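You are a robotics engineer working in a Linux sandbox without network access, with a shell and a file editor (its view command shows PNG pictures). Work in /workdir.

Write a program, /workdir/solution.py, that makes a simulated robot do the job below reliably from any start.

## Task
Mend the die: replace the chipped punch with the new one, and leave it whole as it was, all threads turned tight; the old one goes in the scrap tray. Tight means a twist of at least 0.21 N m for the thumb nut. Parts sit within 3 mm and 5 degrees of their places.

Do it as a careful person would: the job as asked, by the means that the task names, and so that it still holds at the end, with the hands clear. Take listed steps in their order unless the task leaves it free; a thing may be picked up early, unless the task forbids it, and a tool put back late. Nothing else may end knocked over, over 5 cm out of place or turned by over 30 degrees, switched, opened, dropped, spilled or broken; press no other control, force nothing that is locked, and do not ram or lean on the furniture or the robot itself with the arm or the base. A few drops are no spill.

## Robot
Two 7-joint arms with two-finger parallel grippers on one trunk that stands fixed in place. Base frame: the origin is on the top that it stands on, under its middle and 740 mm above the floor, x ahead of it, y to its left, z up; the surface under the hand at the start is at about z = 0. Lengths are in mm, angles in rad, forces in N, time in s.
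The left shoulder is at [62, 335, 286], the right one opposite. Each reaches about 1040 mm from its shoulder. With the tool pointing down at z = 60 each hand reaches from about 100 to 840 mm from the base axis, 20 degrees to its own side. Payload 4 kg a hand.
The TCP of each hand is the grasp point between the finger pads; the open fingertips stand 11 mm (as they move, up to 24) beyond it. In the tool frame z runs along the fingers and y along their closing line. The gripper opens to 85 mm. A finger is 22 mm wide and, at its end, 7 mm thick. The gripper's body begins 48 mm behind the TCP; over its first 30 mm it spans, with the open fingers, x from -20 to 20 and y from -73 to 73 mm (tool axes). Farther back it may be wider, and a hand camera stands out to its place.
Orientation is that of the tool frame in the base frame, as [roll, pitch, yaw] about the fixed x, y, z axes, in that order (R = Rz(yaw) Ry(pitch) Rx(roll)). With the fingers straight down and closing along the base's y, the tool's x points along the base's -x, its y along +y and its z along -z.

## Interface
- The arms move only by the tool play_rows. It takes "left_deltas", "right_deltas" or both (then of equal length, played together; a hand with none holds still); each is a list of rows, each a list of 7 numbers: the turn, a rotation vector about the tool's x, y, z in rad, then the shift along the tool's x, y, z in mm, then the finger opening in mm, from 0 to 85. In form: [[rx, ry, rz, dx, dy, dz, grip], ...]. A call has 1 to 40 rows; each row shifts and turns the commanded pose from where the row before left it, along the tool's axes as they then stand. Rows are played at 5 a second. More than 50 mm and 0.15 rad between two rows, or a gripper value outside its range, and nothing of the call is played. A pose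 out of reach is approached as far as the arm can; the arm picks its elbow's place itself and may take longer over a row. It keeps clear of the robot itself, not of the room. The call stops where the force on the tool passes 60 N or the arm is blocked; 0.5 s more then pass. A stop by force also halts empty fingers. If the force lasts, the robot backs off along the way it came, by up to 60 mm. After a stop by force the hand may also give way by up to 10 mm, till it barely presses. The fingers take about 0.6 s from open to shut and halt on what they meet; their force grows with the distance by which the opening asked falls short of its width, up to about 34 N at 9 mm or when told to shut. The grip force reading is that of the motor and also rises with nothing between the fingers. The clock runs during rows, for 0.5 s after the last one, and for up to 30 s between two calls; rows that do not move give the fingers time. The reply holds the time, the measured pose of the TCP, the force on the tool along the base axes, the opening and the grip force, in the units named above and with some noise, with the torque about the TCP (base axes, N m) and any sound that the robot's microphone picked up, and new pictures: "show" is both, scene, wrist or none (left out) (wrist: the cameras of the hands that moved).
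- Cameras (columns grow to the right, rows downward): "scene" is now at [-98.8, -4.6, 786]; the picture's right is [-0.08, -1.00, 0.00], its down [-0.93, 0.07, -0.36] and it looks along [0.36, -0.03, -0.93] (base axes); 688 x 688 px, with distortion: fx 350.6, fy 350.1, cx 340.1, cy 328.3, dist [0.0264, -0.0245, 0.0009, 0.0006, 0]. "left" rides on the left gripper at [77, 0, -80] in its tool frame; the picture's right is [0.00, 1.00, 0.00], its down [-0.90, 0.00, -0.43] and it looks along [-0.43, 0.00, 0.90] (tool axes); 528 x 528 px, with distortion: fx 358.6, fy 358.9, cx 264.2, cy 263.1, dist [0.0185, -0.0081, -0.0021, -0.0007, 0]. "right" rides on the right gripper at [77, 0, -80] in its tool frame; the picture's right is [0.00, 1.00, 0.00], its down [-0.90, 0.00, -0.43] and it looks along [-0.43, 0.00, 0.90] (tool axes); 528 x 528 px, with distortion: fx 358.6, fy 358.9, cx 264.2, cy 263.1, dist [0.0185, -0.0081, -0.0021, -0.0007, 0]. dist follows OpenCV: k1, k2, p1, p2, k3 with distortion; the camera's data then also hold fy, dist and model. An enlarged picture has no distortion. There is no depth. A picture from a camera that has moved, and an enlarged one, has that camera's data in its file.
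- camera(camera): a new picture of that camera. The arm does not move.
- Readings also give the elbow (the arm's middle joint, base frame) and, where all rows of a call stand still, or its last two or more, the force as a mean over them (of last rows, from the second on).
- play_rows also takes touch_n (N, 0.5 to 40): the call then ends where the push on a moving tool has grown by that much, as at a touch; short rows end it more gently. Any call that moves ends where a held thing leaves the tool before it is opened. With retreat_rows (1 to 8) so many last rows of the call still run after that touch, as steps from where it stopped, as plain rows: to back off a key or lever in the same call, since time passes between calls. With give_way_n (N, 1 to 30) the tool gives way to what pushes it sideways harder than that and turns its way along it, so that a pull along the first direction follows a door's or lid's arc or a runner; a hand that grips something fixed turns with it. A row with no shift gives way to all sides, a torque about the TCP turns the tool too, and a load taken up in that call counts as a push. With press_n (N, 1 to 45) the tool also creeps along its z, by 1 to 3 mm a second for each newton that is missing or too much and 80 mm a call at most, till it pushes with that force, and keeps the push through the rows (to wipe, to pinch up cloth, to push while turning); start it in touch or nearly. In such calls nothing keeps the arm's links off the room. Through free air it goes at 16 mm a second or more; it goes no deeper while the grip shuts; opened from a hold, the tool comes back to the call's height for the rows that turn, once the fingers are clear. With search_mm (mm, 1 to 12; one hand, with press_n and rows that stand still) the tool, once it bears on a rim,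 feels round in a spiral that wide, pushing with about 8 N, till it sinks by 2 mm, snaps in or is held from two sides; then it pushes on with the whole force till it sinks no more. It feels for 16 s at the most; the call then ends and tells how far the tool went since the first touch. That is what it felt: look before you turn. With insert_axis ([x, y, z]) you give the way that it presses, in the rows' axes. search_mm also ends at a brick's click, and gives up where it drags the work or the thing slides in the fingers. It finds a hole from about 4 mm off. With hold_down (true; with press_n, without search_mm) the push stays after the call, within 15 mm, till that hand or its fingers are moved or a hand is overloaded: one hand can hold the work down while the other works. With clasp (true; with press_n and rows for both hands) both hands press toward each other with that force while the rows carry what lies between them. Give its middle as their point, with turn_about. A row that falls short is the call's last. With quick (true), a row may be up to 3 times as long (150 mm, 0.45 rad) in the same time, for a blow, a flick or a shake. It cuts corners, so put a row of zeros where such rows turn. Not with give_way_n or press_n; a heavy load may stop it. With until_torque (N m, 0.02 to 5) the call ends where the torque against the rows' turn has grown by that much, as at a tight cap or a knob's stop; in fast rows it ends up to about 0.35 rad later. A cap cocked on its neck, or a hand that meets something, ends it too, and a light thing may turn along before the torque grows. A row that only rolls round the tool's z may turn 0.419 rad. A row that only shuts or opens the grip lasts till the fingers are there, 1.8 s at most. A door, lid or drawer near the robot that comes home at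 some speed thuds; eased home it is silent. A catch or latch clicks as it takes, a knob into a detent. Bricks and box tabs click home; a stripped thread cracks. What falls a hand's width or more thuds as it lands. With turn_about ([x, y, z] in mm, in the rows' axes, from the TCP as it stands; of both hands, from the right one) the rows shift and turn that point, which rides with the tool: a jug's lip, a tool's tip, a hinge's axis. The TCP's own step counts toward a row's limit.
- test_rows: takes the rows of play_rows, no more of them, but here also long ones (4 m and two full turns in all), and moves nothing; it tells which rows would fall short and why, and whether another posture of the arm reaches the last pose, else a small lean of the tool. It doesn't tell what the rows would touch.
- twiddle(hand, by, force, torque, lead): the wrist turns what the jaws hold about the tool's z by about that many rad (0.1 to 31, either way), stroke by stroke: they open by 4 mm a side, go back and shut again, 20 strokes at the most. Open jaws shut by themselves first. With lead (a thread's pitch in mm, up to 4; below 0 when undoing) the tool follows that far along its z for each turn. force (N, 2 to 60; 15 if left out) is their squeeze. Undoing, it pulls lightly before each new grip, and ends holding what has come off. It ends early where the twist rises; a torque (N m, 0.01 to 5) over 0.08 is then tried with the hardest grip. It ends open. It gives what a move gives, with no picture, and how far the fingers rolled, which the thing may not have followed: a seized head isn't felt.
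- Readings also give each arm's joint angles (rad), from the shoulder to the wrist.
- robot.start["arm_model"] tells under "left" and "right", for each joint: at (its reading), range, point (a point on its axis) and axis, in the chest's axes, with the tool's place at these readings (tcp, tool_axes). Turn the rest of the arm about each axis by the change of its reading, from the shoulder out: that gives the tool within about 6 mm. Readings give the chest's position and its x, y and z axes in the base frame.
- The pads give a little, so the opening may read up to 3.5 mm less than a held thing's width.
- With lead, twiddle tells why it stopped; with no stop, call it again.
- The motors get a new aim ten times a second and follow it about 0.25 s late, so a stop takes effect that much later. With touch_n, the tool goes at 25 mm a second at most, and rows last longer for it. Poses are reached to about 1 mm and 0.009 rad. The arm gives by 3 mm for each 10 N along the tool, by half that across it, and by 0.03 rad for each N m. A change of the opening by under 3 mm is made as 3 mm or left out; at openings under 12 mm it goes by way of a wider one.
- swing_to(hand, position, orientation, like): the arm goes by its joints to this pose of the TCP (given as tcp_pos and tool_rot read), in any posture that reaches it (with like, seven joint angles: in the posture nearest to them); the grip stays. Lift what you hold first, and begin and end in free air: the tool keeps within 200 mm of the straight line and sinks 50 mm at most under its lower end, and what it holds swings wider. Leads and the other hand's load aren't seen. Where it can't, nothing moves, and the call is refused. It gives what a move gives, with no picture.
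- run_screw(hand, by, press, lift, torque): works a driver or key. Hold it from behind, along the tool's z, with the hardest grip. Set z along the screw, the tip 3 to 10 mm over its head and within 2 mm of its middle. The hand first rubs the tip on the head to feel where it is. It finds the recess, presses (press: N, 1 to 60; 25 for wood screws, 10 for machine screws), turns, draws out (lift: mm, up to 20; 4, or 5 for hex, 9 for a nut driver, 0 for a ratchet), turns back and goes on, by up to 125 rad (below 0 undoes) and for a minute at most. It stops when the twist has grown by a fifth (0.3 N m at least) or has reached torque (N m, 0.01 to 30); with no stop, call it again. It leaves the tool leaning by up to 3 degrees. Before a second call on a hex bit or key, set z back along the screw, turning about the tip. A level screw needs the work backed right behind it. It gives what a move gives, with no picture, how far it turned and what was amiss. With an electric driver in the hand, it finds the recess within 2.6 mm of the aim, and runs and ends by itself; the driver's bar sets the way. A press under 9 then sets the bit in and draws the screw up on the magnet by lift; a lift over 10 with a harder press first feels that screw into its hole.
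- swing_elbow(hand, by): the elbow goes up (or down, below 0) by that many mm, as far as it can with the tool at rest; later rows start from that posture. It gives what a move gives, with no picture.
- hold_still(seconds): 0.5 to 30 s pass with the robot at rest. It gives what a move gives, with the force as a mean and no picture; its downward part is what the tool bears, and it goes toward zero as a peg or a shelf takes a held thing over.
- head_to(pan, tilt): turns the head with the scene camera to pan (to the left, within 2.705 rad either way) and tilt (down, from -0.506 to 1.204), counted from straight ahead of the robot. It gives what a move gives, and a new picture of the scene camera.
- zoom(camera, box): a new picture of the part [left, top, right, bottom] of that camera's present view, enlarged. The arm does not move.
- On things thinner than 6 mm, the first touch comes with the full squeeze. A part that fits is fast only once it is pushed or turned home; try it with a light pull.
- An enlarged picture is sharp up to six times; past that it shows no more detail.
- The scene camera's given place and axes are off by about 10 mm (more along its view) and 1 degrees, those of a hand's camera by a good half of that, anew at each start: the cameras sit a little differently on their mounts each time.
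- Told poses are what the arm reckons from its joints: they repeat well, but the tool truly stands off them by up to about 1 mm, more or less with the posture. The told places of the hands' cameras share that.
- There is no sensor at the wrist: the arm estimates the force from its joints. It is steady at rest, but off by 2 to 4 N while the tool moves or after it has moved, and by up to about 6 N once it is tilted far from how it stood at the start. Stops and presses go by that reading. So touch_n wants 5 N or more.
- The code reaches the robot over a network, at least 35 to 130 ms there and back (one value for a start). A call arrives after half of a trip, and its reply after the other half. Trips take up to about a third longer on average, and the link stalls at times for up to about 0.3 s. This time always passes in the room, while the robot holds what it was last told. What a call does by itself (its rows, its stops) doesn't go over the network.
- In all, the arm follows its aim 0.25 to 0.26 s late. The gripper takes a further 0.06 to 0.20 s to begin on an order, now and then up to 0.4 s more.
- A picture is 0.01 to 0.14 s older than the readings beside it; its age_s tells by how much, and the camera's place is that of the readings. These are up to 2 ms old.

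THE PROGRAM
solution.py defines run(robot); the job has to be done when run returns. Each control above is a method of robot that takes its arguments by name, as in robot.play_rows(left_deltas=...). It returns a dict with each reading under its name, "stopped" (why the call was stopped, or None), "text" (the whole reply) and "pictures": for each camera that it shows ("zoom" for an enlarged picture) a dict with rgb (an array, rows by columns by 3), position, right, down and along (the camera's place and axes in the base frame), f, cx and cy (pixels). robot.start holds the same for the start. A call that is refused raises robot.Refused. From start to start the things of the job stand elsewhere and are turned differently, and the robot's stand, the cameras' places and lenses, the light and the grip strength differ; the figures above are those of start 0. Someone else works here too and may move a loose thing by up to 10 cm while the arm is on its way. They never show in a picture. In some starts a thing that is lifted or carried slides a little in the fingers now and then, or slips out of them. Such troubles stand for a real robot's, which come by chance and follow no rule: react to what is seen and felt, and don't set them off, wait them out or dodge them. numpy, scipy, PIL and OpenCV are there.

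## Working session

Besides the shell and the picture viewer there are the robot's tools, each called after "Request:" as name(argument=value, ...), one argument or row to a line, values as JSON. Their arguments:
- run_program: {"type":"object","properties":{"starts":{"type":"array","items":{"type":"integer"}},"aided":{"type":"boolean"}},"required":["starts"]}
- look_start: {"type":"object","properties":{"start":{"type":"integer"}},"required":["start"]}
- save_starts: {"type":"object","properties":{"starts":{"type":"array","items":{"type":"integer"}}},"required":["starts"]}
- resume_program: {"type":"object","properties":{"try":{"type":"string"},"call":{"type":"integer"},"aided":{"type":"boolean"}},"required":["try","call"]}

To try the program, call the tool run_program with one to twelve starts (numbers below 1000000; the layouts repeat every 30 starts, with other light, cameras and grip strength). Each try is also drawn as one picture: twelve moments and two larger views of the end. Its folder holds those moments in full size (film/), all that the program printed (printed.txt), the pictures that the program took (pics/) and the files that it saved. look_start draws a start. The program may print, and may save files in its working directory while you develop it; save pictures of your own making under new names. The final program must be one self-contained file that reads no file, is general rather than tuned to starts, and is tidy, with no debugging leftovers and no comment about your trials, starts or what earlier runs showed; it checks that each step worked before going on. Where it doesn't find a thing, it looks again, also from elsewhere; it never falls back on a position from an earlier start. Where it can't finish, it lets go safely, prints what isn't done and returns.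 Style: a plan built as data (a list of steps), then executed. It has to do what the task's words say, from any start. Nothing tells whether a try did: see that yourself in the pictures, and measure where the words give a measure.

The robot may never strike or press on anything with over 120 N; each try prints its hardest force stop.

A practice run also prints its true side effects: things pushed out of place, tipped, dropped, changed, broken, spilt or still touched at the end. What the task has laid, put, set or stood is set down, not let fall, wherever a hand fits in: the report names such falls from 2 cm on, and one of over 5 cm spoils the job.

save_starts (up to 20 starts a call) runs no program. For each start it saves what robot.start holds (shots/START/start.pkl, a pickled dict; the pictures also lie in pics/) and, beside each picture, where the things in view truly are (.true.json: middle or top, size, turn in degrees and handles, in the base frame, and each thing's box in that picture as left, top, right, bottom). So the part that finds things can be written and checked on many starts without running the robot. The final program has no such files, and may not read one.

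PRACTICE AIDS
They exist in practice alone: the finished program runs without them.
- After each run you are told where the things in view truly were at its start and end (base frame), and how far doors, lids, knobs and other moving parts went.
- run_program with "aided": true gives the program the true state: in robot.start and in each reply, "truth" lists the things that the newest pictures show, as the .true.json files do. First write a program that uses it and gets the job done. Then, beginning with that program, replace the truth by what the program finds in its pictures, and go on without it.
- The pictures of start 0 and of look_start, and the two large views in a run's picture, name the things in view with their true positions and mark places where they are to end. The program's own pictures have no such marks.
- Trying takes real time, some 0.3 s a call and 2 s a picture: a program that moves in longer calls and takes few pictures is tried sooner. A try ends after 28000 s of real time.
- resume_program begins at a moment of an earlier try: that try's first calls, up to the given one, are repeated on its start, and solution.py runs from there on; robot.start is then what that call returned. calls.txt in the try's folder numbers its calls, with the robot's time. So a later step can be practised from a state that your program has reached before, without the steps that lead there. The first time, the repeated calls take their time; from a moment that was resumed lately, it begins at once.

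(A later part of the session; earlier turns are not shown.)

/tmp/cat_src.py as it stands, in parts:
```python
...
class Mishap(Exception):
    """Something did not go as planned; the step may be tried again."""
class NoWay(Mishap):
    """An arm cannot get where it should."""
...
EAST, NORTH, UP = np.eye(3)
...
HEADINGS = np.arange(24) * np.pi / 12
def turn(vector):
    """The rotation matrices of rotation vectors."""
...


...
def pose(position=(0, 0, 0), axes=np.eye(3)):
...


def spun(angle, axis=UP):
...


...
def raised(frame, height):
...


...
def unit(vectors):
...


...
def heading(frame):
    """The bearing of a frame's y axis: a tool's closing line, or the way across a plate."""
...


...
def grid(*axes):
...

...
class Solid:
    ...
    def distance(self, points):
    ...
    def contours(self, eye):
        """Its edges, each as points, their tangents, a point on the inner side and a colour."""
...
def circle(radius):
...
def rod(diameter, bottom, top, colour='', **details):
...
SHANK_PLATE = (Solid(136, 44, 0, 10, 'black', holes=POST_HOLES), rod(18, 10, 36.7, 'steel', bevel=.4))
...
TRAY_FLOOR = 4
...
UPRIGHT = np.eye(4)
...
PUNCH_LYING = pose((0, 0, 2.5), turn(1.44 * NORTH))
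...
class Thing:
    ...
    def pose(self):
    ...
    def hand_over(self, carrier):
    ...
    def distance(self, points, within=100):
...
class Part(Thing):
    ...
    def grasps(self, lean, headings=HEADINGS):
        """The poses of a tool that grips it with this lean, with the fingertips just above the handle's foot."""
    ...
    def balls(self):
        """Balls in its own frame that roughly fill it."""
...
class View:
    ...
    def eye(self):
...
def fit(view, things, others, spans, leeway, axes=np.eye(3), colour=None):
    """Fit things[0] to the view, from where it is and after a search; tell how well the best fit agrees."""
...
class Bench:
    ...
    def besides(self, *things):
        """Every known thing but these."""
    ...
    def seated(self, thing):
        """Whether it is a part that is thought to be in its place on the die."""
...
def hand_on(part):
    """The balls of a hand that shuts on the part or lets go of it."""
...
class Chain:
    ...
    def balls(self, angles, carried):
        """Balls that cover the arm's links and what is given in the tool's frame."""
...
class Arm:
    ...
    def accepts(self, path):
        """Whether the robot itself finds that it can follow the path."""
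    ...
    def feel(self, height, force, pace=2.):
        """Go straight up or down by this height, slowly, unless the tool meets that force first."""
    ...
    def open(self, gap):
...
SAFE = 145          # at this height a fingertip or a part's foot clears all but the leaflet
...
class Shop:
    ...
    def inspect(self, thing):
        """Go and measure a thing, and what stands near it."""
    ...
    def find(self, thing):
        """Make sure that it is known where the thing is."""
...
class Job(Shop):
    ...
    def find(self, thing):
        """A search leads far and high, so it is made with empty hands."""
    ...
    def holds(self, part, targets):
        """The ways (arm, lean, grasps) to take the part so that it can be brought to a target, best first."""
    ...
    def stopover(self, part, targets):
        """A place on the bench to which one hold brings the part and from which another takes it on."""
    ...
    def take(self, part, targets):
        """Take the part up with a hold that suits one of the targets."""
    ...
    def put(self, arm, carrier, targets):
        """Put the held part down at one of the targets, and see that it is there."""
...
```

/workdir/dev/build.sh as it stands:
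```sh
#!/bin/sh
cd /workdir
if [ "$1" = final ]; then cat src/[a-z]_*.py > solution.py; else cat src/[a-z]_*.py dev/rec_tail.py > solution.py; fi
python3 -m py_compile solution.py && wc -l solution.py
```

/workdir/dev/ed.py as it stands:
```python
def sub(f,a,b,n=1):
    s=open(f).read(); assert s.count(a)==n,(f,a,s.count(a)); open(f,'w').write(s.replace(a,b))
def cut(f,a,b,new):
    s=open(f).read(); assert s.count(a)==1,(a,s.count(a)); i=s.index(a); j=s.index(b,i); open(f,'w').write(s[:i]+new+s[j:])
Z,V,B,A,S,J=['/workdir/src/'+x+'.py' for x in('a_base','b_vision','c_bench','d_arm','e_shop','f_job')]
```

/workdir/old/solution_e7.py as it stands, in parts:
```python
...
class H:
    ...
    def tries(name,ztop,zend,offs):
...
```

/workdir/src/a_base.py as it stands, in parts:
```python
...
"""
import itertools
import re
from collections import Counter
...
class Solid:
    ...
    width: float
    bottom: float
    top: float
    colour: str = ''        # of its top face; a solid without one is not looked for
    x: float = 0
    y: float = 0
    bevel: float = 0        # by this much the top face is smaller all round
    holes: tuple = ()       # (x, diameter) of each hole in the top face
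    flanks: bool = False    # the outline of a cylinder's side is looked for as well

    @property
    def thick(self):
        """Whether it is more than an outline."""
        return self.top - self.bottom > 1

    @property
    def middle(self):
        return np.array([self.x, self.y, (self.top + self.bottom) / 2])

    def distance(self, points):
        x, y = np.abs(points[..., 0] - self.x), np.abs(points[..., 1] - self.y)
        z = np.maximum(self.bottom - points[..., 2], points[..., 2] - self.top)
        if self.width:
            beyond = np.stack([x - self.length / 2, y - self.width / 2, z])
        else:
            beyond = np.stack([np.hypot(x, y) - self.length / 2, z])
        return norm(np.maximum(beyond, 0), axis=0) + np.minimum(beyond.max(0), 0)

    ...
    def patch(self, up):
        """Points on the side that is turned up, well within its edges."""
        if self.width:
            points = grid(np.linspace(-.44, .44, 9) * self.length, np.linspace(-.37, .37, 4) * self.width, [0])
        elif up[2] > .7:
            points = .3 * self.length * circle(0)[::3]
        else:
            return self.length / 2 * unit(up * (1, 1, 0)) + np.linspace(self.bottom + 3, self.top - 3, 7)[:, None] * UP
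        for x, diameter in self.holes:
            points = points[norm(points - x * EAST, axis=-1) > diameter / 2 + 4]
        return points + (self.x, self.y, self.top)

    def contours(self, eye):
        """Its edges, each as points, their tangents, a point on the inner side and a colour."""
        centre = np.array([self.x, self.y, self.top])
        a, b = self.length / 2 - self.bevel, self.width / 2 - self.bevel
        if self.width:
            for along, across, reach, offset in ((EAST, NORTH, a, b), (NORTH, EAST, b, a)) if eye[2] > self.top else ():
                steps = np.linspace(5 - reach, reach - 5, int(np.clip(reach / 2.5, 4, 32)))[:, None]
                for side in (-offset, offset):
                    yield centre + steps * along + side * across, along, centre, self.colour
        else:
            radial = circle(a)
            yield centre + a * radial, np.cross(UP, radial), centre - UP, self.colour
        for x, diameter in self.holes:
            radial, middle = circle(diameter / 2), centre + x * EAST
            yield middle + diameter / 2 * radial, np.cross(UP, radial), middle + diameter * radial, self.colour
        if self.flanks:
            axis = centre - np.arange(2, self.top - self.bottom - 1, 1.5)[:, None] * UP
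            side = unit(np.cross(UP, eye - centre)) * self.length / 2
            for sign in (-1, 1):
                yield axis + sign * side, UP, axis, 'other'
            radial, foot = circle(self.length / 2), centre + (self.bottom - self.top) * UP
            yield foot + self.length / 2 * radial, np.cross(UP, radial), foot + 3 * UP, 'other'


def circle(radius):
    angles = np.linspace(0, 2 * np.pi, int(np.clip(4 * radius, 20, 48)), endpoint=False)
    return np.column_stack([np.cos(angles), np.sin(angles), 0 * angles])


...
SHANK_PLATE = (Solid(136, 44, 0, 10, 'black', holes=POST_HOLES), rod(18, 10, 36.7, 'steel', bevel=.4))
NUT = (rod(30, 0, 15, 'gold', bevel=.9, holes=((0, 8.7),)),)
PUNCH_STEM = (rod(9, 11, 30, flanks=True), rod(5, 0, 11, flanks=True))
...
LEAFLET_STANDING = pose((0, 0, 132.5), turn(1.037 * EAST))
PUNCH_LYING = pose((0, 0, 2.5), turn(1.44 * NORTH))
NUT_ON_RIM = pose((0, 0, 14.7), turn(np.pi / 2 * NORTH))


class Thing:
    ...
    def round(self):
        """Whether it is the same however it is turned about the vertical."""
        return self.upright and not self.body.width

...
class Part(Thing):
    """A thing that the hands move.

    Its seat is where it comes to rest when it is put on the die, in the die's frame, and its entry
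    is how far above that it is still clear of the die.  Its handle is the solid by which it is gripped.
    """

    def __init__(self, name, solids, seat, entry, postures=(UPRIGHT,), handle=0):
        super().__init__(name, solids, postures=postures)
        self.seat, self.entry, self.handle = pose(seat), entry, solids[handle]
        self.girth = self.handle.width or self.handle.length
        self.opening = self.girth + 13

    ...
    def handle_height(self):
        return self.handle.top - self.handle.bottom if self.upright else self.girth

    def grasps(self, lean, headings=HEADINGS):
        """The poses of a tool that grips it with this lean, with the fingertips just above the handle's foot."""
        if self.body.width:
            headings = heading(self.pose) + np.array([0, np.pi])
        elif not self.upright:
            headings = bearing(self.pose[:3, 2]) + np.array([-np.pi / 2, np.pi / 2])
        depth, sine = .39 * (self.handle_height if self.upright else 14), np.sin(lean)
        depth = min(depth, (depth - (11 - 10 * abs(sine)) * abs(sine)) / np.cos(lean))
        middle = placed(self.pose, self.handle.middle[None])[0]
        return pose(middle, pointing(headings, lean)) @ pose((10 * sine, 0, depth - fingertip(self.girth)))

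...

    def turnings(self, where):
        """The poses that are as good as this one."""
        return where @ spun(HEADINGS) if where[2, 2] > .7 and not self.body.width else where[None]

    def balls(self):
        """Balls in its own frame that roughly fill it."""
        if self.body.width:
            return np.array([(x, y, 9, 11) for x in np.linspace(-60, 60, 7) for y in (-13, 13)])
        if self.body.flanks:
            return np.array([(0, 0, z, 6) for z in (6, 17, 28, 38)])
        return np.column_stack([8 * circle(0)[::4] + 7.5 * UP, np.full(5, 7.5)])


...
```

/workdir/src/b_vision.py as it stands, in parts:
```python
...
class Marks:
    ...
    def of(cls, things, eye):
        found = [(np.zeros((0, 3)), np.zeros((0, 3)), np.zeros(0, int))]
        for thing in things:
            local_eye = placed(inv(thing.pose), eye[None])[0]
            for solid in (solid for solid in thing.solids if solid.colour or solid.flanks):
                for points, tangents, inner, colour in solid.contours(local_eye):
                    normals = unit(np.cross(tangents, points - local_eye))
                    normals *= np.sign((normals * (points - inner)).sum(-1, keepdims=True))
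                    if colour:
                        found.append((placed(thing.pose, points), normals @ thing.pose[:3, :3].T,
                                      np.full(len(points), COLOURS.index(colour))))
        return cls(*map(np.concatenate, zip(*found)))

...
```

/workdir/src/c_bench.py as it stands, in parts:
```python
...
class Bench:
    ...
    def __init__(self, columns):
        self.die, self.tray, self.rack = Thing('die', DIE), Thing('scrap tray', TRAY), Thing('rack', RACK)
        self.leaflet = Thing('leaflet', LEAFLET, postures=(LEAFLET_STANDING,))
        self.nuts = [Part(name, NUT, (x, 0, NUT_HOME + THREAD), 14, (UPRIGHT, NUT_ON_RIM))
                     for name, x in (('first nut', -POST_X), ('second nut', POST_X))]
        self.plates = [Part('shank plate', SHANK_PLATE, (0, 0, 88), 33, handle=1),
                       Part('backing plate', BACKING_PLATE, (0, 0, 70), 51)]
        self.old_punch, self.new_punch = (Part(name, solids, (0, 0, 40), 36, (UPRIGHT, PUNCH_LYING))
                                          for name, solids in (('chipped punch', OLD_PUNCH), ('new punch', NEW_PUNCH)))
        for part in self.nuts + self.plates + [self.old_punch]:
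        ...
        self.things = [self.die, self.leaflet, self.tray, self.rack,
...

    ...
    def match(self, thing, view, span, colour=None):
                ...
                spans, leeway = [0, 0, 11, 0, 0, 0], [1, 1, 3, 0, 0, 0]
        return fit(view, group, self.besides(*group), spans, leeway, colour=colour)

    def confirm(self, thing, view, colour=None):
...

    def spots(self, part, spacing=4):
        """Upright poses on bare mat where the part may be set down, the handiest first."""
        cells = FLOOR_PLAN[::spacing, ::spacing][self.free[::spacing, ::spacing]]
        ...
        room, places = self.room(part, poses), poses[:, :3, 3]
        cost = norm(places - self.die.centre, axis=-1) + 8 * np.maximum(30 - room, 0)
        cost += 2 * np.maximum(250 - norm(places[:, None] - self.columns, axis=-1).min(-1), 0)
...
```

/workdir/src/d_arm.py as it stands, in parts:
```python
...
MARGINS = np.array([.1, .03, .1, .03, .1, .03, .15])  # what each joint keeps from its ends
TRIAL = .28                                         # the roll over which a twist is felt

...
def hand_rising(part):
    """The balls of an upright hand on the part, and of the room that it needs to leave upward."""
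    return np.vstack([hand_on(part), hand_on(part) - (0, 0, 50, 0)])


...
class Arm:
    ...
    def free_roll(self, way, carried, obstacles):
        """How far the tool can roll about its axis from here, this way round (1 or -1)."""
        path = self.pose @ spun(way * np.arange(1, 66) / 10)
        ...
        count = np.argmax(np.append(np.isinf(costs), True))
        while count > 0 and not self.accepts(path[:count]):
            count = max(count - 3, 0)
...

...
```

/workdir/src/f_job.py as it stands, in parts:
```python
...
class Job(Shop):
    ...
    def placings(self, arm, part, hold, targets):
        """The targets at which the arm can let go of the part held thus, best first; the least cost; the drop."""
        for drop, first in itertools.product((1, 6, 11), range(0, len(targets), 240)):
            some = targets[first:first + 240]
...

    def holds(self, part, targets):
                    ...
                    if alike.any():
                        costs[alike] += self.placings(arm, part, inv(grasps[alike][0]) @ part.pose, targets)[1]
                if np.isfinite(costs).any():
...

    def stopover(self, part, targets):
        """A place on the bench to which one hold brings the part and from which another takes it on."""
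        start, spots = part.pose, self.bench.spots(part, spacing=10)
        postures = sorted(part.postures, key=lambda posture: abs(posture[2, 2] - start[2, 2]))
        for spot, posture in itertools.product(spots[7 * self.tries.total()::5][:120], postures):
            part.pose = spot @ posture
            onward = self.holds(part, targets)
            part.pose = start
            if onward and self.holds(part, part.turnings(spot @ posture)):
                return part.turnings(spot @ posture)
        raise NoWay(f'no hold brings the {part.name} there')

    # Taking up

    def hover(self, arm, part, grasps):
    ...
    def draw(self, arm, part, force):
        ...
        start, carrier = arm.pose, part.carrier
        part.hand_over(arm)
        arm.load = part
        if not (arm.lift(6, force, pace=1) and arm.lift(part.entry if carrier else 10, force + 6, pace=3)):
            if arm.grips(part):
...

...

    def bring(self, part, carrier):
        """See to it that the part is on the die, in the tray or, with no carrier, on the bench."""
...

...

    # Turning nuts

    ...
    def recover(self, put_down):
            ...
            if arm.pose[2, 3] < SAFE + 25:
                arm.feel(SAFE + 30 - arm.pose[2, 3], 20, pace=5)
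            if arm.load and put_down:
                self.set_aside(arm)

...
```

View /workdir/m.png

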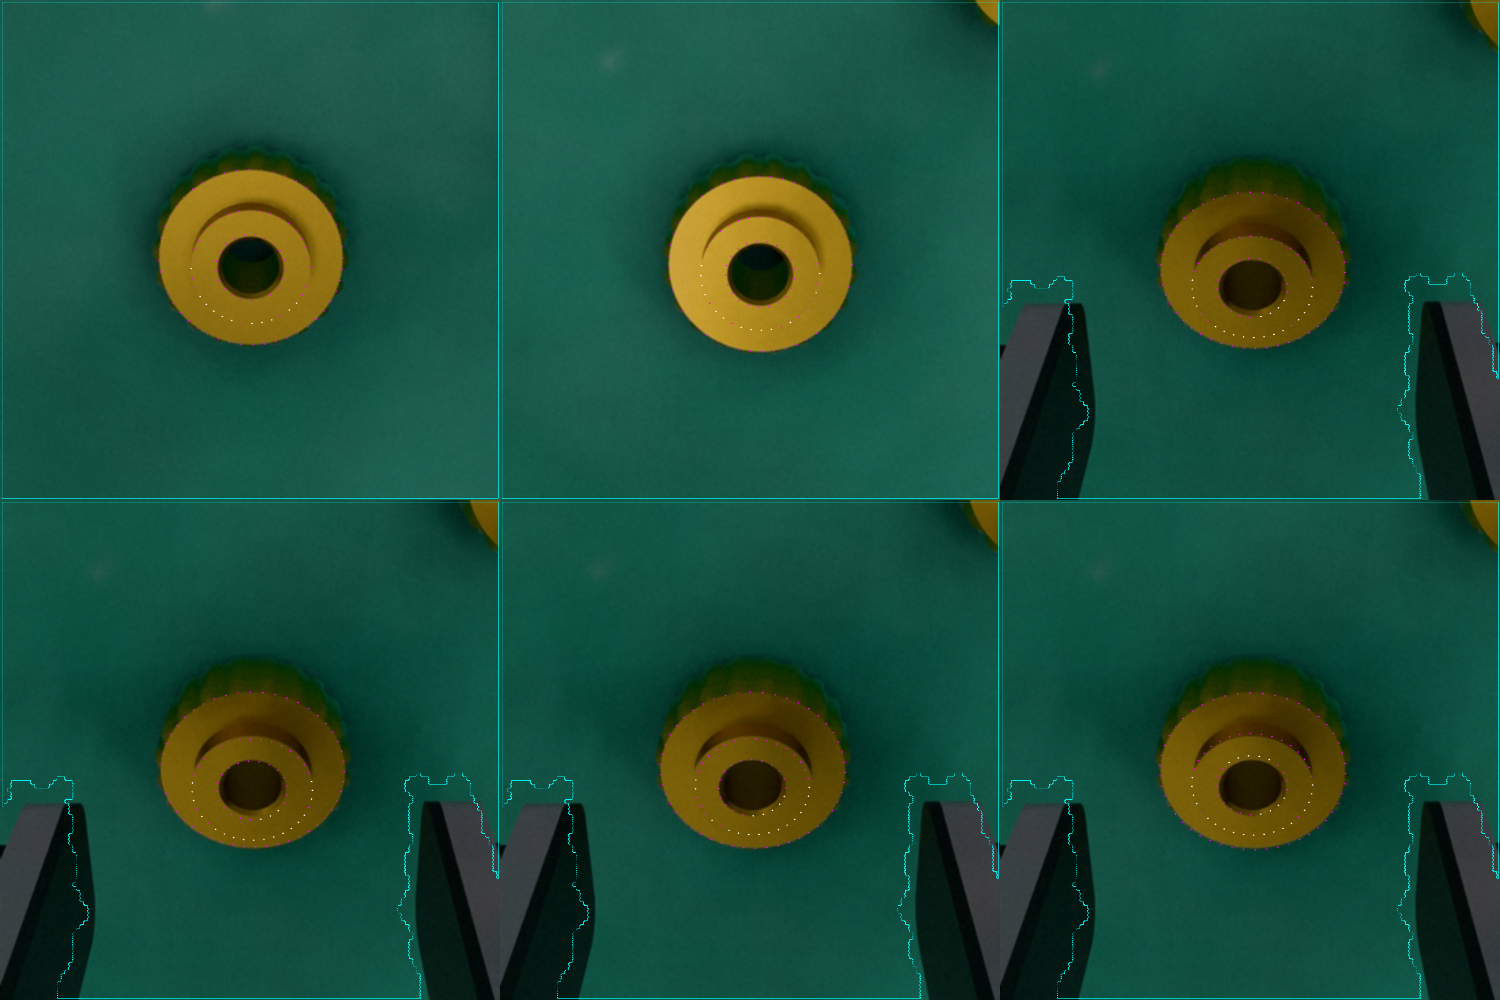

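```bash
cd /workdir && cp -r src old/src_v8b && cat > /tmp/e1.py <<'E'
exec(open('/workdir/dev/ed.py').read())
# --- models
sub(Z,"""        elif up[2] > .7:
            points = .3""","""        elif abs(up[2]) > .7:
            points = .3""")
sub(Z,"return points + (self.x, self.y, self.top)","return points + (self.x, self.y, self.top if up[2] > 0 else self.bottom)")
cut(Z,"    def contours(self, eye):","def circle(",'''    def contours(self, eye, lying):
        """Its edges, each as points, their tangents, a point on the inner side and a colour."""
        facing = UP if self.width or self.flanks or eye[2] > self.middle[2] else -UP
        height = self.top - self.bottom
        centre = self.middle + height / 2 * facing
        a, b = self.length / 2 - self.bevel, self.width / 2 - self.bevel
        if self.width:
            for along, across, reach, offset in ((EAST, NORTH, a, b), (NORTH, EAST, b, a)) if eye[2] > self.top else ():
                steps = np.linspace(5 - reach, reach - 5, int(np.clip(reach / 2.5, 4, 32)))[:, None]
                for side in (-offset, offset):
                    yield centre + steps * along + side * across, along, centre, self.colour
        else:
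            radial = circle(a)
            yield centre + a * radial, np.cross(UP, radial), centre - facing, self.colour
        for x, diameter in self.holes:
            radial, middle = circle(diameter / 2), centre + x * EAST
            yield middle + diameter / 2 * radial, np.cross(UP, radial), middle + diameter * radial, self.colour
        if self.flanks or lying and not self.width:
            axis = centre - np.arange(2, height - 1, 1.5)[:, None] * facing
            side = unit(np.cross(UP, eye - centre)) * self.length / 2
            for sign in (-1, 1):
                yield axis + sign * side, UP, axis, 'other'
            radial, foot = circle(self.length / 2), centre - height * facing
            yield foot + self.length / 2 * radial, np.cross(UP, radial), foot + 3 * facing, 'other'


''')
sub(Z,"    flanks: bool = False    # the outline of a cylinder's side is looked for as well","    flanks: bool = False    # the outline of a cylinder's side is looked for, even when it stands")
sub(Z,"NUT = (rod(30, 0, 15, 'gold', bevel=.9, holes=((0, 8.7),)),)","NUT = (rod(30, 4, 15, 'gold', bevel=.9, holes=((0, 8.7),)), rod(18, 0, 4, 'gold', holes=((0, 10),)))")
sub(Z,"""PUNCH_LYING = pose((0, 0, 2.5), turn(1.44 * NORTH))
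NUT_ON_RIM = pose((0, 0, 14.7), turn(np.pi / 2 * NORTH))
""","""PUNCH_LYING = pose((-22, 0, 2.5), turn(1.44 * NORTH))
NUT_ON_RIM = pose((-7.5, 0, 14.7), turn(np.pi / 2 * NORTH))
NUT_OVER = pose((0, 0, 15), turn(np.pi * NORTH))
""")
sub(Z,'''    @property
    def breadth(self):''','''    @property
    def lying(self):
        return abs(self.pose[2, 2]) < .7

    @property
    def posture(self):
        return min(self.postures, key=lambda posture: abs(posture[2, 2] - self.pose[2, 2]))

    @property
    def breadth(self):''')
sub(Z,"return self.upright and not self.body.width","return not (self.lying or self.body.width)")
sub(Z,"Its handle is the solid by which it is gripped.","Its handle is the solid that the fingers cover.")
sub(Z,"postures=(UPRIGHT,), handle=0):","postures=(UPRIGHT,), handle=None):")
sub(Z,"pose(seat), entry, solids[handle]","pose(seat), entry, handle or self.body")
sub(Z,"return self.handle.top - self.handle.bottom if self.upright else self.girth","return self.girth if self.lying else self.handle.top - self.handle.bottom")
sub(Z,"        elif not self.upright:\n","        elif self.lying:\n")
sub(Z,".39 * (self.handle_height if self.upright else 14)",".39 * (14 if self.lying else self.handle_height)")
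cut(Z,"    def turnings(self, where):","    def balls(self):",'''    def held_by(self, tool):
        """Its pose in a tool that grips it.  A round one is taken to be turned as the tool is."""
        twist = self.round * (heading(tool) - heading(self.pose)) * np.sign(self.pose[2, 2])
        return inv(tool) @ self.pose @ spun(twist)

    def turnings(self, where):
        """The poses that are as good as this one."""
        return where @ spun(HEADINGS) if abs(where[2, 2]) > .7 and not self.body.width else where[None]

''')
sub(V,"solid.contours(local_eye):","solid.contours(local_eye, thing.lying):")
# --- bench
sub(B,"""14, (UPRIGHT, NUT_ON_RIM))""","""14, (UPRIGHT, NUT_ON_RIM, NUT_OVER), rod(30, 0, 15))""")
sub(B,"handle=1)","handle=SHANK_PLATE[1])")
sub(B,"""        return fit(view, group, self.besides(*group), spans, leeway, colour=colour)
""","""        score = fit(view, group, self.besides(*group), spans, leeway, colour=colour)
        if thing in self.nuts and not (thing.carrier or self.seated(thing)):    # it may have either face up
            fitted, thing.local = thing.local, thing.local @ NUT_OVER
            other_score = fit(view, group, self.besides(*group), spans, leeway, colour=colour)
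            if other_score > score + .05:
                return other_score
            thing.local = fitted
        return score
""")
sub(B,'''    def spots(self, part, spacing=4):
        """Upright poses on bare mat where the part may be set down, the handiest first."""''','''    def spots(self, part, spacing=4, wanted=30):
        """Upright poses on bare mat where the part may be set down: first those near the die with the room wanted."""''')
sub(B,"8 * np.maximum(30 - room, 0)","8 * np.maximum(wanted - room, 0)")
# --- arm
sub(A,'''"""How far the tool can roll about its axis from here, this way round (1 or -1)."""''','''"""How far the tool can roll about its axis from here, this way round (1 or -1), with room to leave upward."""''')
sub(A,"not self.accepts(path[:count]):","not all(self.accepts(raised(path[:count], height)) for height in (0, LEAVING)):")
sub(A,"hand_on(part) - (0, 0, 50, 0)","hand_on(part) - (0, 0, LEAVING, 0)")
sub(A,"TRIAL = .28 ","LEAVING = 50                                        # the room that a hand needs over a nut to let it go\nTRIAL = .28 ")
# --- job
sub(J,'''        for drop, first in itertools.product((1, 6, 11)''','''        rolled = targets @ spun(np.pi)      # a part that lies is the same with its other side up
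        slopes = [(each @ inv(hold))[:, 2, 2] for each in (targets, rolled)]
        targets = np.where((slopes[1] < slopes[0] - .1)[:, None, None], rolled, targets)[np.minimum(*slopes) < -.4]
        for drop, first in itertools.product((1, 6, 11)''')
sub(J,"inv(grasps[alike][0]) @ part.pose, targets)","part.held_by(grasps[alike][0]), targets)")
cut(J,"    def stopover(self","    # Taking up",'''    def stopover(self, part, targets):
        """Poses on the bench to which one hold brings the part and from which another takes it on, if there are any."""
        start = part.pose
        spots = self.bench.spots(part, spacing=10) if self.holds(part, part.turnings(start)) else []
        postures = sorted(part.postures, key=lambda posture: abs(posture[2, 2] - start[2, 2]))
        for spot, posture in itertools.product(spots[7 * self.tries.total()::5][:120], postures):
            part.pose = spot @ posture
            onward = self.holds(part, targets[::1 + len(targets) // 240])
            part.pose = start
            if onward and self.holds(part, part.turnings(spot @ posture)):
                return part.turnings(spot @ posture)
        return []

''')
sub(J,"""        part.hand_over(arm)
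        arm.load = part
""","""        arm.load, part.local, part.carrier = part, part.held_by(start), arm
""")
cut(J,"    def bring(self, part, carrier):","    # Turning nuts",'''    def shift(self, part, spots):
        """Move a part to one of these poses on the bench."""
        self.take(part, spots)
        self.put(part.carrier, None, spots)

    def make_room(self, part):
        """Move the part to an open place or, if it is hemmed in, the nearest part that can be moved."""
        loose = [thing for thing in self.bench.besides() if isinstance(thing, Part) and thing.carrier is None]
        distances = {thing: thing.distance(part.centre[None])[0] for thing in loose}
        for thing in sorted((thing for thing in loose if distances[thing] < 90), key=distances.get):
            spots = self.bench.spots(thing, spacing=8, wanted=100) @ thing.posture
            if self.holds(thing, spots):
                self.inspect(thing)
                return self.shift(thing, spots)
        raise NoWay(f'no hold brings the {part.name} there')

    def carry(self, part, carrier):
        """Take the part up, changing the hold by way of the bench if need be, and put it on the carrier."""
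        if not self.holds(part, self.targets(part, carrier)):
            spots = self.stopover(part, self.targets(part, carrier))
            if not len(spots):
                self.make_room(part)
                raise Mishap(f'room had to be made for the {part.name}')
            self.shift(part, spots)
        self.take(part, self.targets(part, carrier))
        self.put(part.carrier, carrier, self.targets(part, carrier))

    def bring(self, part, carrier):
        """See to it that the part is on the die, in the tray or, with no carrier, on the bench."""
        bench = self.bench
        for thing in (bench.die, carrier or bench.die, part):
            self.find(thing)
        if part.carrier in self.arms:
            self.put(part.carrier, carrier, self.targets(part, carrier))
        elif part.carrier is not carrier:
            if part.doubt > 2:
                self.inspect(part)
            if part in bench.nuts and not part.upright:
                self.carry(part, None)
            self.carry(part, carrier)

    def targets(self, part, carrier):
        """The poses in which the part may be put on this carrier."""
        if carrier is None:
            return self.bench.spots(part)
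        if carrier is self.bench.die:
            return part.turnings(carrier.pose @ part.seat)
        floors = carrier.pose @ pose(grid([0, -20, 20], [0], [TRAY_FLOOR]))
        return np.concatenate([*map(part.turnings, floors), floors[0] @ spun(HEADINGS) @ PUNCH_LYING])

''')
sub(J,"""                arm.feel(SAFE + 30 - arm.pose[2, 3], 20, pace=5)
""","""                with contextlib.suppress(NoWay):
                    arm.feel(SAFE + 30 - arm.pose[2, 3], 20, pace=5)
""")
sub(Z,"import itertools\n","import contextlib\nimport itertools\n")
E
python /tmp/e1.py && dev/build.sh && awk 'length>120{print FILENAME": "FNR}' src/*.py; cat dev/mock.py
```

```text
1959 solution.py
exec(open('/workdir/dev/vlib.py').read())
import copy
LAY=pickle.load(open('/workdir/dev/layouts.pkl','rb'))
PAINT={'die':[((60,70,105),(35,45,80)),((40,50,60),(30,40,50)),((150,150,150),(70,90,80))]+[((110,110,110),(60,65,60))]*2+[((120,120,120),(90,100,90))]*2+[((175,175,175),(90,95,90))]*2,
 'backing plate':[((15,90,170),(10,60,110))],'shank plate':[((25,25,35),(15,45,40)),((150,150,150),(70,80,70))],
 'first nut':[((170,130,10),(70,80,10))],'second nut':[((170,130,10),(70,80,10))],
 'new punch':[((190,140,10),(70,80,10))]*3,'chipped punch':[((190,15,15),(130,8,8))]+[((30,30,30),(25,25,25))]*2,
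 'scrap tray':[None,None,((160,8,18),(120,8,14))]+[((190,12,22),(130,8,14))]*4,'rack':[((230,225,210),(140,140,130)),((170,170,170),(100,100,100))],
 'leaflet':[((190,185,175),(120,120,110)),None]}
class Refused(Exception): pass
class Mock:
    Refused=Refused
    def __init__(s,seed,trouble=0,verbose=False):
        s.rng=r=np.random.default_rng(seed); st=start_of(seed); T=truth_of(seed); L=LAY[seed%30]; s.t=0; s.log=[]; s.calls=Counter(); s.trouble=trouble; s.verbose=verbose
        s.chain={h:Chain(st['arm_model'][h],st['chest position']) for h in('left','right')}
        s.q={h:np.array(st[h+'_joint angles']) for h in s.chain}; s.cmd={h:s.chain[h].forward(s.q[h])[0] for h in s.chain}; s.told=dict(s.cmd)
        s.gap={h:85. for h in s.chain}; s.held={h:None for h in s.chain}; s.tq={h:0 for h in s.chain}; s.terr={h:r.normal(0,.4,3) for h in s.chain}
        s.pic={c:{k:v for k,v in p.items() if k not in('dist','fy')} for c,p in st['pictures'].items()}
        s.mount={h:inv(pose(st[h+'_tcp_pos'],Rotation.from_euler('xyz',st[h+'_tool_rot']).as_matrix()))@camera_pose(s.pic[h]) for h in s.chain}
        s.cerr={c:pose(r.normal(0,1,3)*np.array([5,5,9])*k,turn(r.normal(0,.01,3)*k)) for c,k in(('scene',1),('left',.55),('right',.55))}
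        a=1.2; s.scene=pose((-98,0,786),np.column_stack([[0,-1,0],[-np.sin(a),0,-np.cos(a)],[np.cos(a),0,-np.sin(a)]]))
        s.b=b=Bench([c.points[0]*(1,1,0) for c in s.chain.values()])
        def at(n): t=T[n]; return flat(*t.get('centre',t.get('top'))[:2],np.radians(t['yaw']))
        b.die.pose=at('die base'); b.tray.pose=at('scrap tray'); off=pose((b.die.pose-L['die'])[:3,3])
        b.new_punch.pose=at('punch') if 'punch' in T else flat(200,-400)
        if T.get('punch',{}).get('tilt',0)>10: b.new_punch.pose=flat(-14,156,np.radians(160))@pose((-22,0,0))@PUNCH_LYING
        b.rack.pose=off@L['rack']; b.leaflet.pose=off@L['leaflet']; b.top=Thing('mat',(Solid(*L['top'][:2],-400,400),),off@L['top'][2])
        b.walls=[Thing('wall',(Solid(600,3000,-500,2000,x=310),),off@w) for w in L['walls']]
        for t in b.things: t.found=True
        for t in b.fixtures: t.doubt=0
        s.h={n:0. for n in b.nuts}; s.wound={n:.3 for n in b.nuts}; s.moved=False; s.slipat=r.integers(150,900) if trouble&2 else -1; s.carry=0
        s.start=dict(st); s.start.update(s.reply())
    def note(s,m):
        if not s.log or s.log[-1][1][:30]!=m[:30]:
            s.log.append((round(s.t),m))
            if s.verbose: print('   MOCK %.0f %s'%(s.t,m))
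    def true(s,h,T=None): return pose(s.terr[h])@(s.told[h] if T is None else T)
    def reply(s,stopped=None,text=''):
        r=dict(t=s.t,stopped=stopped,text=text,pictures={})
        for h in s.chain:
            T=s.told[h]; r[h+'_tcp_pos']=T[:3,3].round(1); r[h+'_tool_rot']=Rotation.from_matrix(T[:3,:3]).as_euler('xyz').round(3)
            r[h+'_finger_gap']=s.gap[h]; r[h+'_joint angles']=s.q[h].round(3); r[h+'_ft_torque']=[0,0,s.tq[h]+s.rng.normal(0,.01)]; r[h+'_contact_force']=[0,0,0]; r[h+'_grip_force']=0
        if 'pictures' in getattr(s,'_keep',{}): pass
        return r if s.t else {k:v for k,v in r.items() if k!='pictures'}
    def ik(s,h,q,T,n=3):
        c=s.chain[h]
        for _ in range(n): q=np.clip(c.toward(q,T)[0],*c.limits.T)
        return q,c.toward(q,T)[1]
    def hits(s,h,q,T):
        b=s.b; hand=hand_balls(s.gap[h]); p=s.held[h]
        links=s.chain[h].balls(q,np.zeros((0,4)))[3:]; B=np.vstack([links,balls_at(s.true(h,T),hand)])
        out=[('bench',(B[:,2]-B[:,3]).min())]+[(t.name,(t.distance(B[:,:3])-B[:,3]).min()) for t in b.things+b.fixtures+b.walls if t is not p]
        o='left' if h=='right' else 'right'; O=s.chain[o].balls(s.q[o],hand_balls(s.gap[o]))
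        out.append(('other arm',(norm(B[:,None,:3]-O[:,:3],axis=-1)-B[:,3:]-O[:,3]).min()))
        return min(out,key=lambda e:e[1])
    def floor(s,p,P):
        b=s.b; D=inv(b.die.pose)@P
        if abs(D[0,3])<80 and abs(D[1,3])<48 and P[2,2]>.9:
            pts=np.array([[-52,0,0],[52,0,0.]]) if p.body.width else np.zeros((1,3))
            e=min(norm((placed(D,pts)-placed(p.seat@spun(k),pts))[:,:2],axis=-1).max() for k in(0,np.pi))
            if p.body.width: return p.seat[2,3] if e<1 or(e<3 and D[2,3]<92) else 93 if e<3 else 115
            if p in b.nuts: return p.seat[2,3] if e<.9 or(e<3 and D[2,3]<114) else 115
            return 40 if e<2.5 or(e<4 and D[2,3]<68) else 70
        Y=inv(b.tray.pose)@P
        low=0 if P[2,2]>.9 else 2.5 if p.body.flanks else 14.7
        return low+(4 if abs(Y[0,3])<60 and abs(Y[1,3])<45 else 0)
    def threaded(s,p): return p in s.h and p.carrier is s.b.die
    def test_rows(s,**k):
        s.calls['test']+=1; s.t+=.1; (key,rows),=k.items(); h=key[:-7]; T=s.cmd[h]; q=s.q[h]; assert 0<len(rows)<=40
        for i,r in enumerate(rows):
            n=int(max(norm(r[:3])/.2,norm(r[3:6])/50))+1
            for j in range(1,n+1):
                q,e=s.ik(h,q,T@pose(np.array(r[3:6])*j/n,turn(np.array(r[:3])*j/n)),2)
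                if e>.005: return s.reply(text='would fall short: row %d'%i)
            T=T@pose(r[3:6],turn(r[:3]))
        return s.reply(text='every row is in reach')
    def release(s,h,slip=False):
        p=s.held[h]; s.held[h]=None; s.tq[h]=0; b=s.b
        if s.threaded(p): return
        P=p.pose.copy(); z=s.floor(p,P); fall=P[2,3]-z
        if fall>12 and not slip: s.note('FALL %s %.0f'%(p.name,fall))
        yaw=heading(P)-np.pi/2
        if P[2,2]>.997 and not(slip and p.body.flanks) or not p.body.flanks or z>20: P=flat(*P[:2,3],yaw,z)
        else:
            s.note('lies %s'%p.name); P=flat(*P[:2,3],bearing(P[:3,2]) if not slip else s.rng.uniform(0,6),4*(z>3))@PUNCH_LYING
        p.carrier=None; p.local=P
        if z>20:
            p.hand_over(b.die)
            if abs(z-p.seat[2,3])<.1: p.local=pose(p.seat[:3,3]+np.r_[s.rng.normal(0,.3,2),0]*(p not in s.h),spun(np.pi*(abs(wrapped(heading(p.local)-np.pi/2))>1.5 and p.body.width>0))[:3,:3])
            else: s.note('MISPLACED %s'%p.name)
            if p in s.h: s.h[p]=THREAD; s.wound[p]=0
        elif z>3 and z<7: p.hand_over(b.tray)
    def fingers(s,h,g):
        p=s.held[h]
        if p and g>p.girth: s.release(h)
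        elif p: return
        if g<s.gap[h]:
            for p in s.b.things[4:]:
                c=placed(inv(s.true(h))@p.pose,p.handle.middle[None])[0]
                if abs(c[0])<14 and abs(c[1])<(s.gap[h]-p.girth)/2+.5 and 2<c[2]<fingertip(p.girth)+2 and g<p.girth:
                    s.held[h]=p; s.gap[h]=p.girth
                    if abs(c[1])>1.5 or abs(c[0])>2 and p.carrier is s.b.die and s.told[h][2,2]<-.99: s.note('OFFGRIP %s %s'%(p.name,c))
                    if not s.threaded(p):
                        me=s; 
                        class C: known=True; pose=property(lambda _:me.true(h))
                        p.hand_over(C()); p.local=pose((0,-c[1],0))@p.local
                    return
        s.gap[h]=g
    def play_rows(s,touch_n=None,until_torque=None,**k):
        s.calls['play']+=1; (key,rows),=k.items(); h=key[:-7]; b=s.b; stopped=None; s.t+=.6
        if not 0<len(rows)<=40: raise Refused('rows')
        for r in rows:
            if norm(r[3:6])>50 or norm(r[:3])>(.419 if norm(r[:2])==0 and norm(r[3:6])==0 else .15 if norm(r[:2])>0 else .21): raise AssertionError('long row %s'%r)
        for r in rows:
            r=np.array(r,float); s.t+=max(.2,norm(r[3:6])/25*bool(touch_n))
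            if abs(r[6]-s.gap[h])>1 and not(s.held[h] and r[6]<s.gap[h]): s.t+=.6; s.fingers(h,r[6])
            if not r[:6].any(): continue
            n=int(norm(r[3:6])/.7)+1 if touch_n else 1; T0=s.cmd[h]
            for j in range(1,n+1):
                T=T0@pose(r[3:6]*j/n,turn(r[:3]*j/n)); p=s.held[h]
                q,e=s.ik(h,s.q[h],T,2 if n>1 else 3)
                if e>.005: s.note('SHORT %s %.3f'%(h,e)); stopped='blocked'; break
                if p and s.threaded(p):
                    if s.h[p]>=THREAD-1e-6 and abs(r[2])<1e-2 and T[2,3]>s.told[h][2,3]+.2:
                        me=s
                        class C: known=True; pose=property(lambda _:me.true(h))
                        p.hand_over(C())
                    elif touch_n and T[2,3]>s.told[h][2,3]: stopped='touch'; break
                    else:
                        a=r[2]/n
                        if s.h[p]<=0 and(a>0 or s.wound[p]>0): s.wound[p]=np.clip(s.wound[p]+3*a,0,.45+.1*(s.b.die.pose[0,3]%2)); s.tq[h]=s.wound[p]*(a>0)
                        else: s.h[p]=np.clip(s.h[p]-a*LEAD,0,THREAD)
                        p.local=pose((*p.seat[:2,3],98+s.h[p]))
                        if until_torque and s.tq[h]>until_torque: stopped='torque'
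                elif p:
                    P=s.true(h,T)@p.local; z=s.floor(p,P)
                    if P[2,3]<z-.3 and P[2,3]<p.pose[2,3]-1e-3:
                        if not touch_n: s.note('RAM %s %.0f %.0f'%(p.name,P[2,3],z))
                        elif z>p.seat[2,3]+1 and z>20: s.note('blocked %s'%p.name)
                        stopped='touch'; break
                    stopped=s.carrying(h,p,P,not touch_n)
                if j==n or touch_n:
                    name,d=s.hits(h,q,T)
                    if d<-.3 and touch_n and d<s.hits(h,s.q[h],s.told[h])[1]: s.note('touch %s'%name); stopped='touch'; break
                    if d<-1: s.note('HIT %s %s %.0f'%(h,name,d))
                s.q[h],s.told[h],s.cmd[h]=q,T,T
                if stopped: break
            if stopped: s.cmd[h]=s.told[h]; break
            s.mover(h)
        return s.reply(stopped)
    def swing_to(s,hand,position,orientation,like):
        s.calls['swing']+=1; h=hand; b=s.b; G=pose(position,Rotation.from_euler('xyz',orientation).as_matrix())
        q1,e=s.ik(h,np.array(like)+s.rng.normal(0,.03)*np.array([1,0,1,0,0,0,0]),G,6)
        if e>.003: raise Refused('no posture')
        q0=s.q[h]; n=int(np.abs(q1-q0).max()/.04)+1; s.t+=.5+np.abs(q1-q0).max()/.33
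        for j in range(1,n+1):
            q=q0+(q1-q0)*j/n; T=s.chain[h].forward(q)[0]; p=s.held[h]; stopped=None
            if p: stopped=s.carrying(h,p,s.true(h,T)@p.local,j%3==0)
            name,d=s.hits(h,q,T)
            if d<-1: s.note('HIT %s %s %.0f'%(h,name,d))
            s.q[h],s.told[h],s.cmd[h]=q,T,T
            if stopped: return s.reply(stopped)
            s.mover(h)
        return s.reply()
    def carrying(s,h,p,P,free):
        b=s.b; z=s.floor(p,P); B=balls_at(P,p.balls())
        if z<20 or P[2,3]>118:
            for t in b.things+b.fixtures+b.walls:
                if t is not p and (t.distance(B[:,:3])-B[:,3]).min()<-3: s.note('LOADHIT %s %s'%(p.name,t.name))
        if p.pose[2,3]>125 and free:
            s.carry+=1
            if s.carry*8>=s.slipat>0 and z<20: s.slipat=-1; s.note('slip out %s'%p.name); s.release(h,True); s.gap[h]=0; return 'the held thing left'
            elif s.trouble&2 and s.rng.random()<.03: s.note('slide %s'%p.name); c=pose(placed(inv(s.true(h)),p.centre[None])[0]); p.local=nudge(c,np.array([s.rng.normal(0,1.5),0,abs(s.rng.normal(0,1.5)),0,s.rng.normal(0,.04),0]))@p.local
    def mover(s,h):
        b=s.b
        if s.trouble&1 and not s.moved:
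            t=[b.new_punch,b.tray,b.die][int(s.b.top.pose[0,3])%3]
            if norm((s.told[h][:3,3]-t.centre)[:2])<150 and 180<s.told[h][2,3]<300:
                s.moved=True; P=t.pose
                for _ in range(200):
                    t.pose=flat(*s.rng.uniform(-70,70,2))@P@spun(s.rng.normal(0,.2))
                    pts=placed(t.pose,grid(*(np.linspace(-.5,.5,5)*k for k in(t.body.length,t.breadth)),[10]))
                    if b.top.distance(pts).max()<-5 and min(o.distance(pts).min() for o in b.besides(*b.group(t),b.old_punch))>25: break
                else: t.pose=P
                s.note('moved %s %s'%(t.name,(t.pose-P)[:2,3]))
    def head_to(s,pan,tilt):
        s.t+=2; r=s.reply(); r['pictures']={'scene':s.picture('scene',None)}; return r
    def zoom(s,camera,box):
        s.calls['zoom']+=1; s.t+=.15; r=s.reply(); r['pictures']={'zoom':s.picture(camera,box)}; return r
    def picture(s,c,box):
        p=s.pic[c]; N=len(p['rgb']); told=s.scene if c=='scene' else s.told[c]@s.mount[c]
        C=(told if c=='scene' else s.true(c)@s.mount[c])@s.cerr[c]
        out=dict(position=told[:3,3],right=told[:3,0],down=told[:3,1],along=told[:3,2],f=p['f'],cx=p['cx'],cy=p['cy'],rgb=p['rgb'])
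        if box is None: return out
        assert 0<=box[0]<box[2]<=N and 0<=box[1]<box[3]<=N,box
        k=N/(box[2]-box[0]); f=p['f']*k; cx=(p['cx']+.5-box[0])*k-.5; cy=(p['cy']+.5-box[1])*k-.5
        u,v=np.meshgrid((np.arange(N,dtype=np.float32)-cx)/f,(np.arange(N,dtype=np.float32)-cy)/f)
        D=(np.dstack([u,v,np.ones_like(u)])@C[:3,:3].T).astype(np.float32); E=C[:3,3]; b=s.b
        Z=np.where(D[...,2]<-1e-3,-E[2]/np.minimum(D[...,2],-1e-3),1e5).astype(np.float32)
        F=inv(b.top.pose); d=D@F[:2,:3].T.astype(np.float32); e=placed(F,E[None])[0]
        d=np.maximum(np.abs(e[0]+Z*d[...,0])-b.top.body.length/2,np.abs(e[1]+Z*d[...,1])-b.top.body.width/2)
        im=np.array([(25,130,95),(200,200,195),(10,50,12)],np.uint8)[(d>0)*1+(d>20)]
        for w in b.walls:
            n=w.pose[:3,0]; t=((w.pose[:3,3]-E)@n+10)/np.maximum(D@n.astype(np.float32),1e-6); m=t<Z; Z[m]=t[m]; im[m]=(170,168,160)
        Ci=inv(C)
        def window(P):
            L=placed(Ci,P)
            if L[:,2].max()<5: return None
            if L[:,2].min()<5: return slice(0,N),slice(0,N)
            px=L[:,:2]/L[:,2:]*f+[cx,cy]; lo=np.clip(px.min(0)-1,0,N).astype(int); hi=np.clip(px.max(0)+2,0,N).astype(int)
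            return None if (hi<=lo).any() else(slice(lo[1],hi[1]),slice(lo[0],hi[0]))
        for t in b.things+b.fixtures:
            P=t.pose; Pi=inv(P)
            for i,so in enumerate(t.solids):
                col=PAINT[t.name][i] if t.name in PAINT else((60,60,75),(50,50,65)) if t.name!='column' else((170,170,170),(150,150,150))
                if col is None: continue
                if not t.upright and t.body.colour=='gold': col=(col[0],(130,105,12))
                half=np.array([so.length,so.width or so.length,so.top-so.bottom])/2; mid=np.array([so.x,so.y,(so.top+so.bottom)/2])
                W=window(placed(P,mid+grid(*[[-1,1]]*3)*half))
                if W is None: continue
                o=(placed(Pi,E[None])[0]-mid).astype(np.float32); dd=D[W]@Pi[:3,:3].T.astype(np.float32)+1e-9; dx,dy,dz=dd[...,0],dd[...,1],dd[...,2]
                za,zb=(-half[2]-o[2])/dz,(half[2]-o[2])/dz; z0,z1=np.minimum(za,zb),np.maximum(za,zb)
                if so.width:
                    xa,xb,ya,yb=(-half[0]-o[0])/dx,(half[0]-o[0])/dx,(-half[1]-o[1])/dy,(half[1]-o[1])/dy
                    t0=np.maximum(np.minimum(xa,xb),np.minimum(ya,yb)); t1=np.minimum(np.maximum(xa,xb),np.maximum(ya,yb))
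                else:
                    A=dx*dx+dy*dy; B=(o[0]*dx+o[1]*dy)/A; Q=B*B-(o[0]**2+o[1]**2-half[0]**2)/A; R=np.sqrt(np.maximum(Q,0)); t0,t1=-B-R,np.where(Q>0,-B+R,-1e9)
                tt=np.maximum(t0,z0); m=(tt<np.minimum(t1,z1))&(tt>1)&(tt<Z[W]); x,y=o[0]+tt*dx,o[1]+tt*dy
                top=m&(z0>=t0)&(dz<0)&((np.abs(x)<half[0]-so.bevel)&(np.abs(y)<half[1]-so.bevel) if so.width else np.hypot(x,y)<half[0]-so.bevel)
                Z[W][m]=tt[m]; im[W][m]=col[1]; im[W][top]=col[0]
                for hx,hd in so.holes: im[W][top&(np.hypot(x-hx,y)<hd/2)]=(60,60,55) if t.name=='shank plate' else(25,25,20)
        for h in s.chain:
            for x in np.vstack([s.chain[h].balls(s.q[h],np.zeros((0,4)))*[1,1,1,.85],balls_at(s.true(h),hand_balls(s.gap[h]))*[1,1,1,.95]]):
                L=placed(Ci,x[None,:3])[0]
                if L[2]>x[3]+5:
                    W=window(x[:3]+grid(*[[-1,1]]*3)*x[3]*.8) if L[2]>1.5*x[3]+6 else None
                    if W is None: continue
                    dd=D[W]; A=(dd*dd).sum(-1); B=dd@(x[:3]-E).astype(np.float32)/A; Q=B*B-(L@L-x[3]**2)/A; tt=B-np.sqrt(np.maximum(Q,0)); m=(Q>0)&(tt<Z[W]); Z[W][m]=tt[m]; im[W][m]=(12,12,12) if x[3]<35 else(180,180,180)
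        out.update(f=f,cx=cx,cy=cy,rgb=im); s.last=im; return out
    def verdict(s):
        b=s.b; bad=[p.name for p in b.plates+[b.new_punch] if p.carrier is not b.die or norm((p.local-p.seat)[:3,3])>2 or(p.body.width and p.local[0,0]<0)]
        bad+=[n.name for n in b.nuts if n.carrier is not b.die or s.h[n]>0 or s.wound[n]<.21]+['old']*(b.old_punch.carrier is not b.tray)
        return bad
if __name__=='__main__':
    import io,contextlib,traceback
    verbose='-v' in sys.argv; tr=int(next((a[2:] for a in sys.argv if a.startswith('-t')),0))
    for seed in [int(a) for a in sys.argv[1:] if a[0]!='-']:
        m=Mock(seed,tr,verbose); t0=time.time(); buf=io.StringIO()
        try:
            with contextlib.redirect_stdout(sys.stdout if verbose else buf): run(m)
        except Exception: print(traceback.format_exc()[-1500:])
        mis=[l.strip() for l in buf.getvalue().splitlines() if l.startswith('  ')]
        print(seed,'BAD' if m.verdict() else 'ok',m.verdict()[:2],'t %.0f real %.0f'%(m.t,time.time()-t0),dict(m.calls),m.log[:8],mis[:5],flush=True)
        if verbose: sheet([m.last],1)
```

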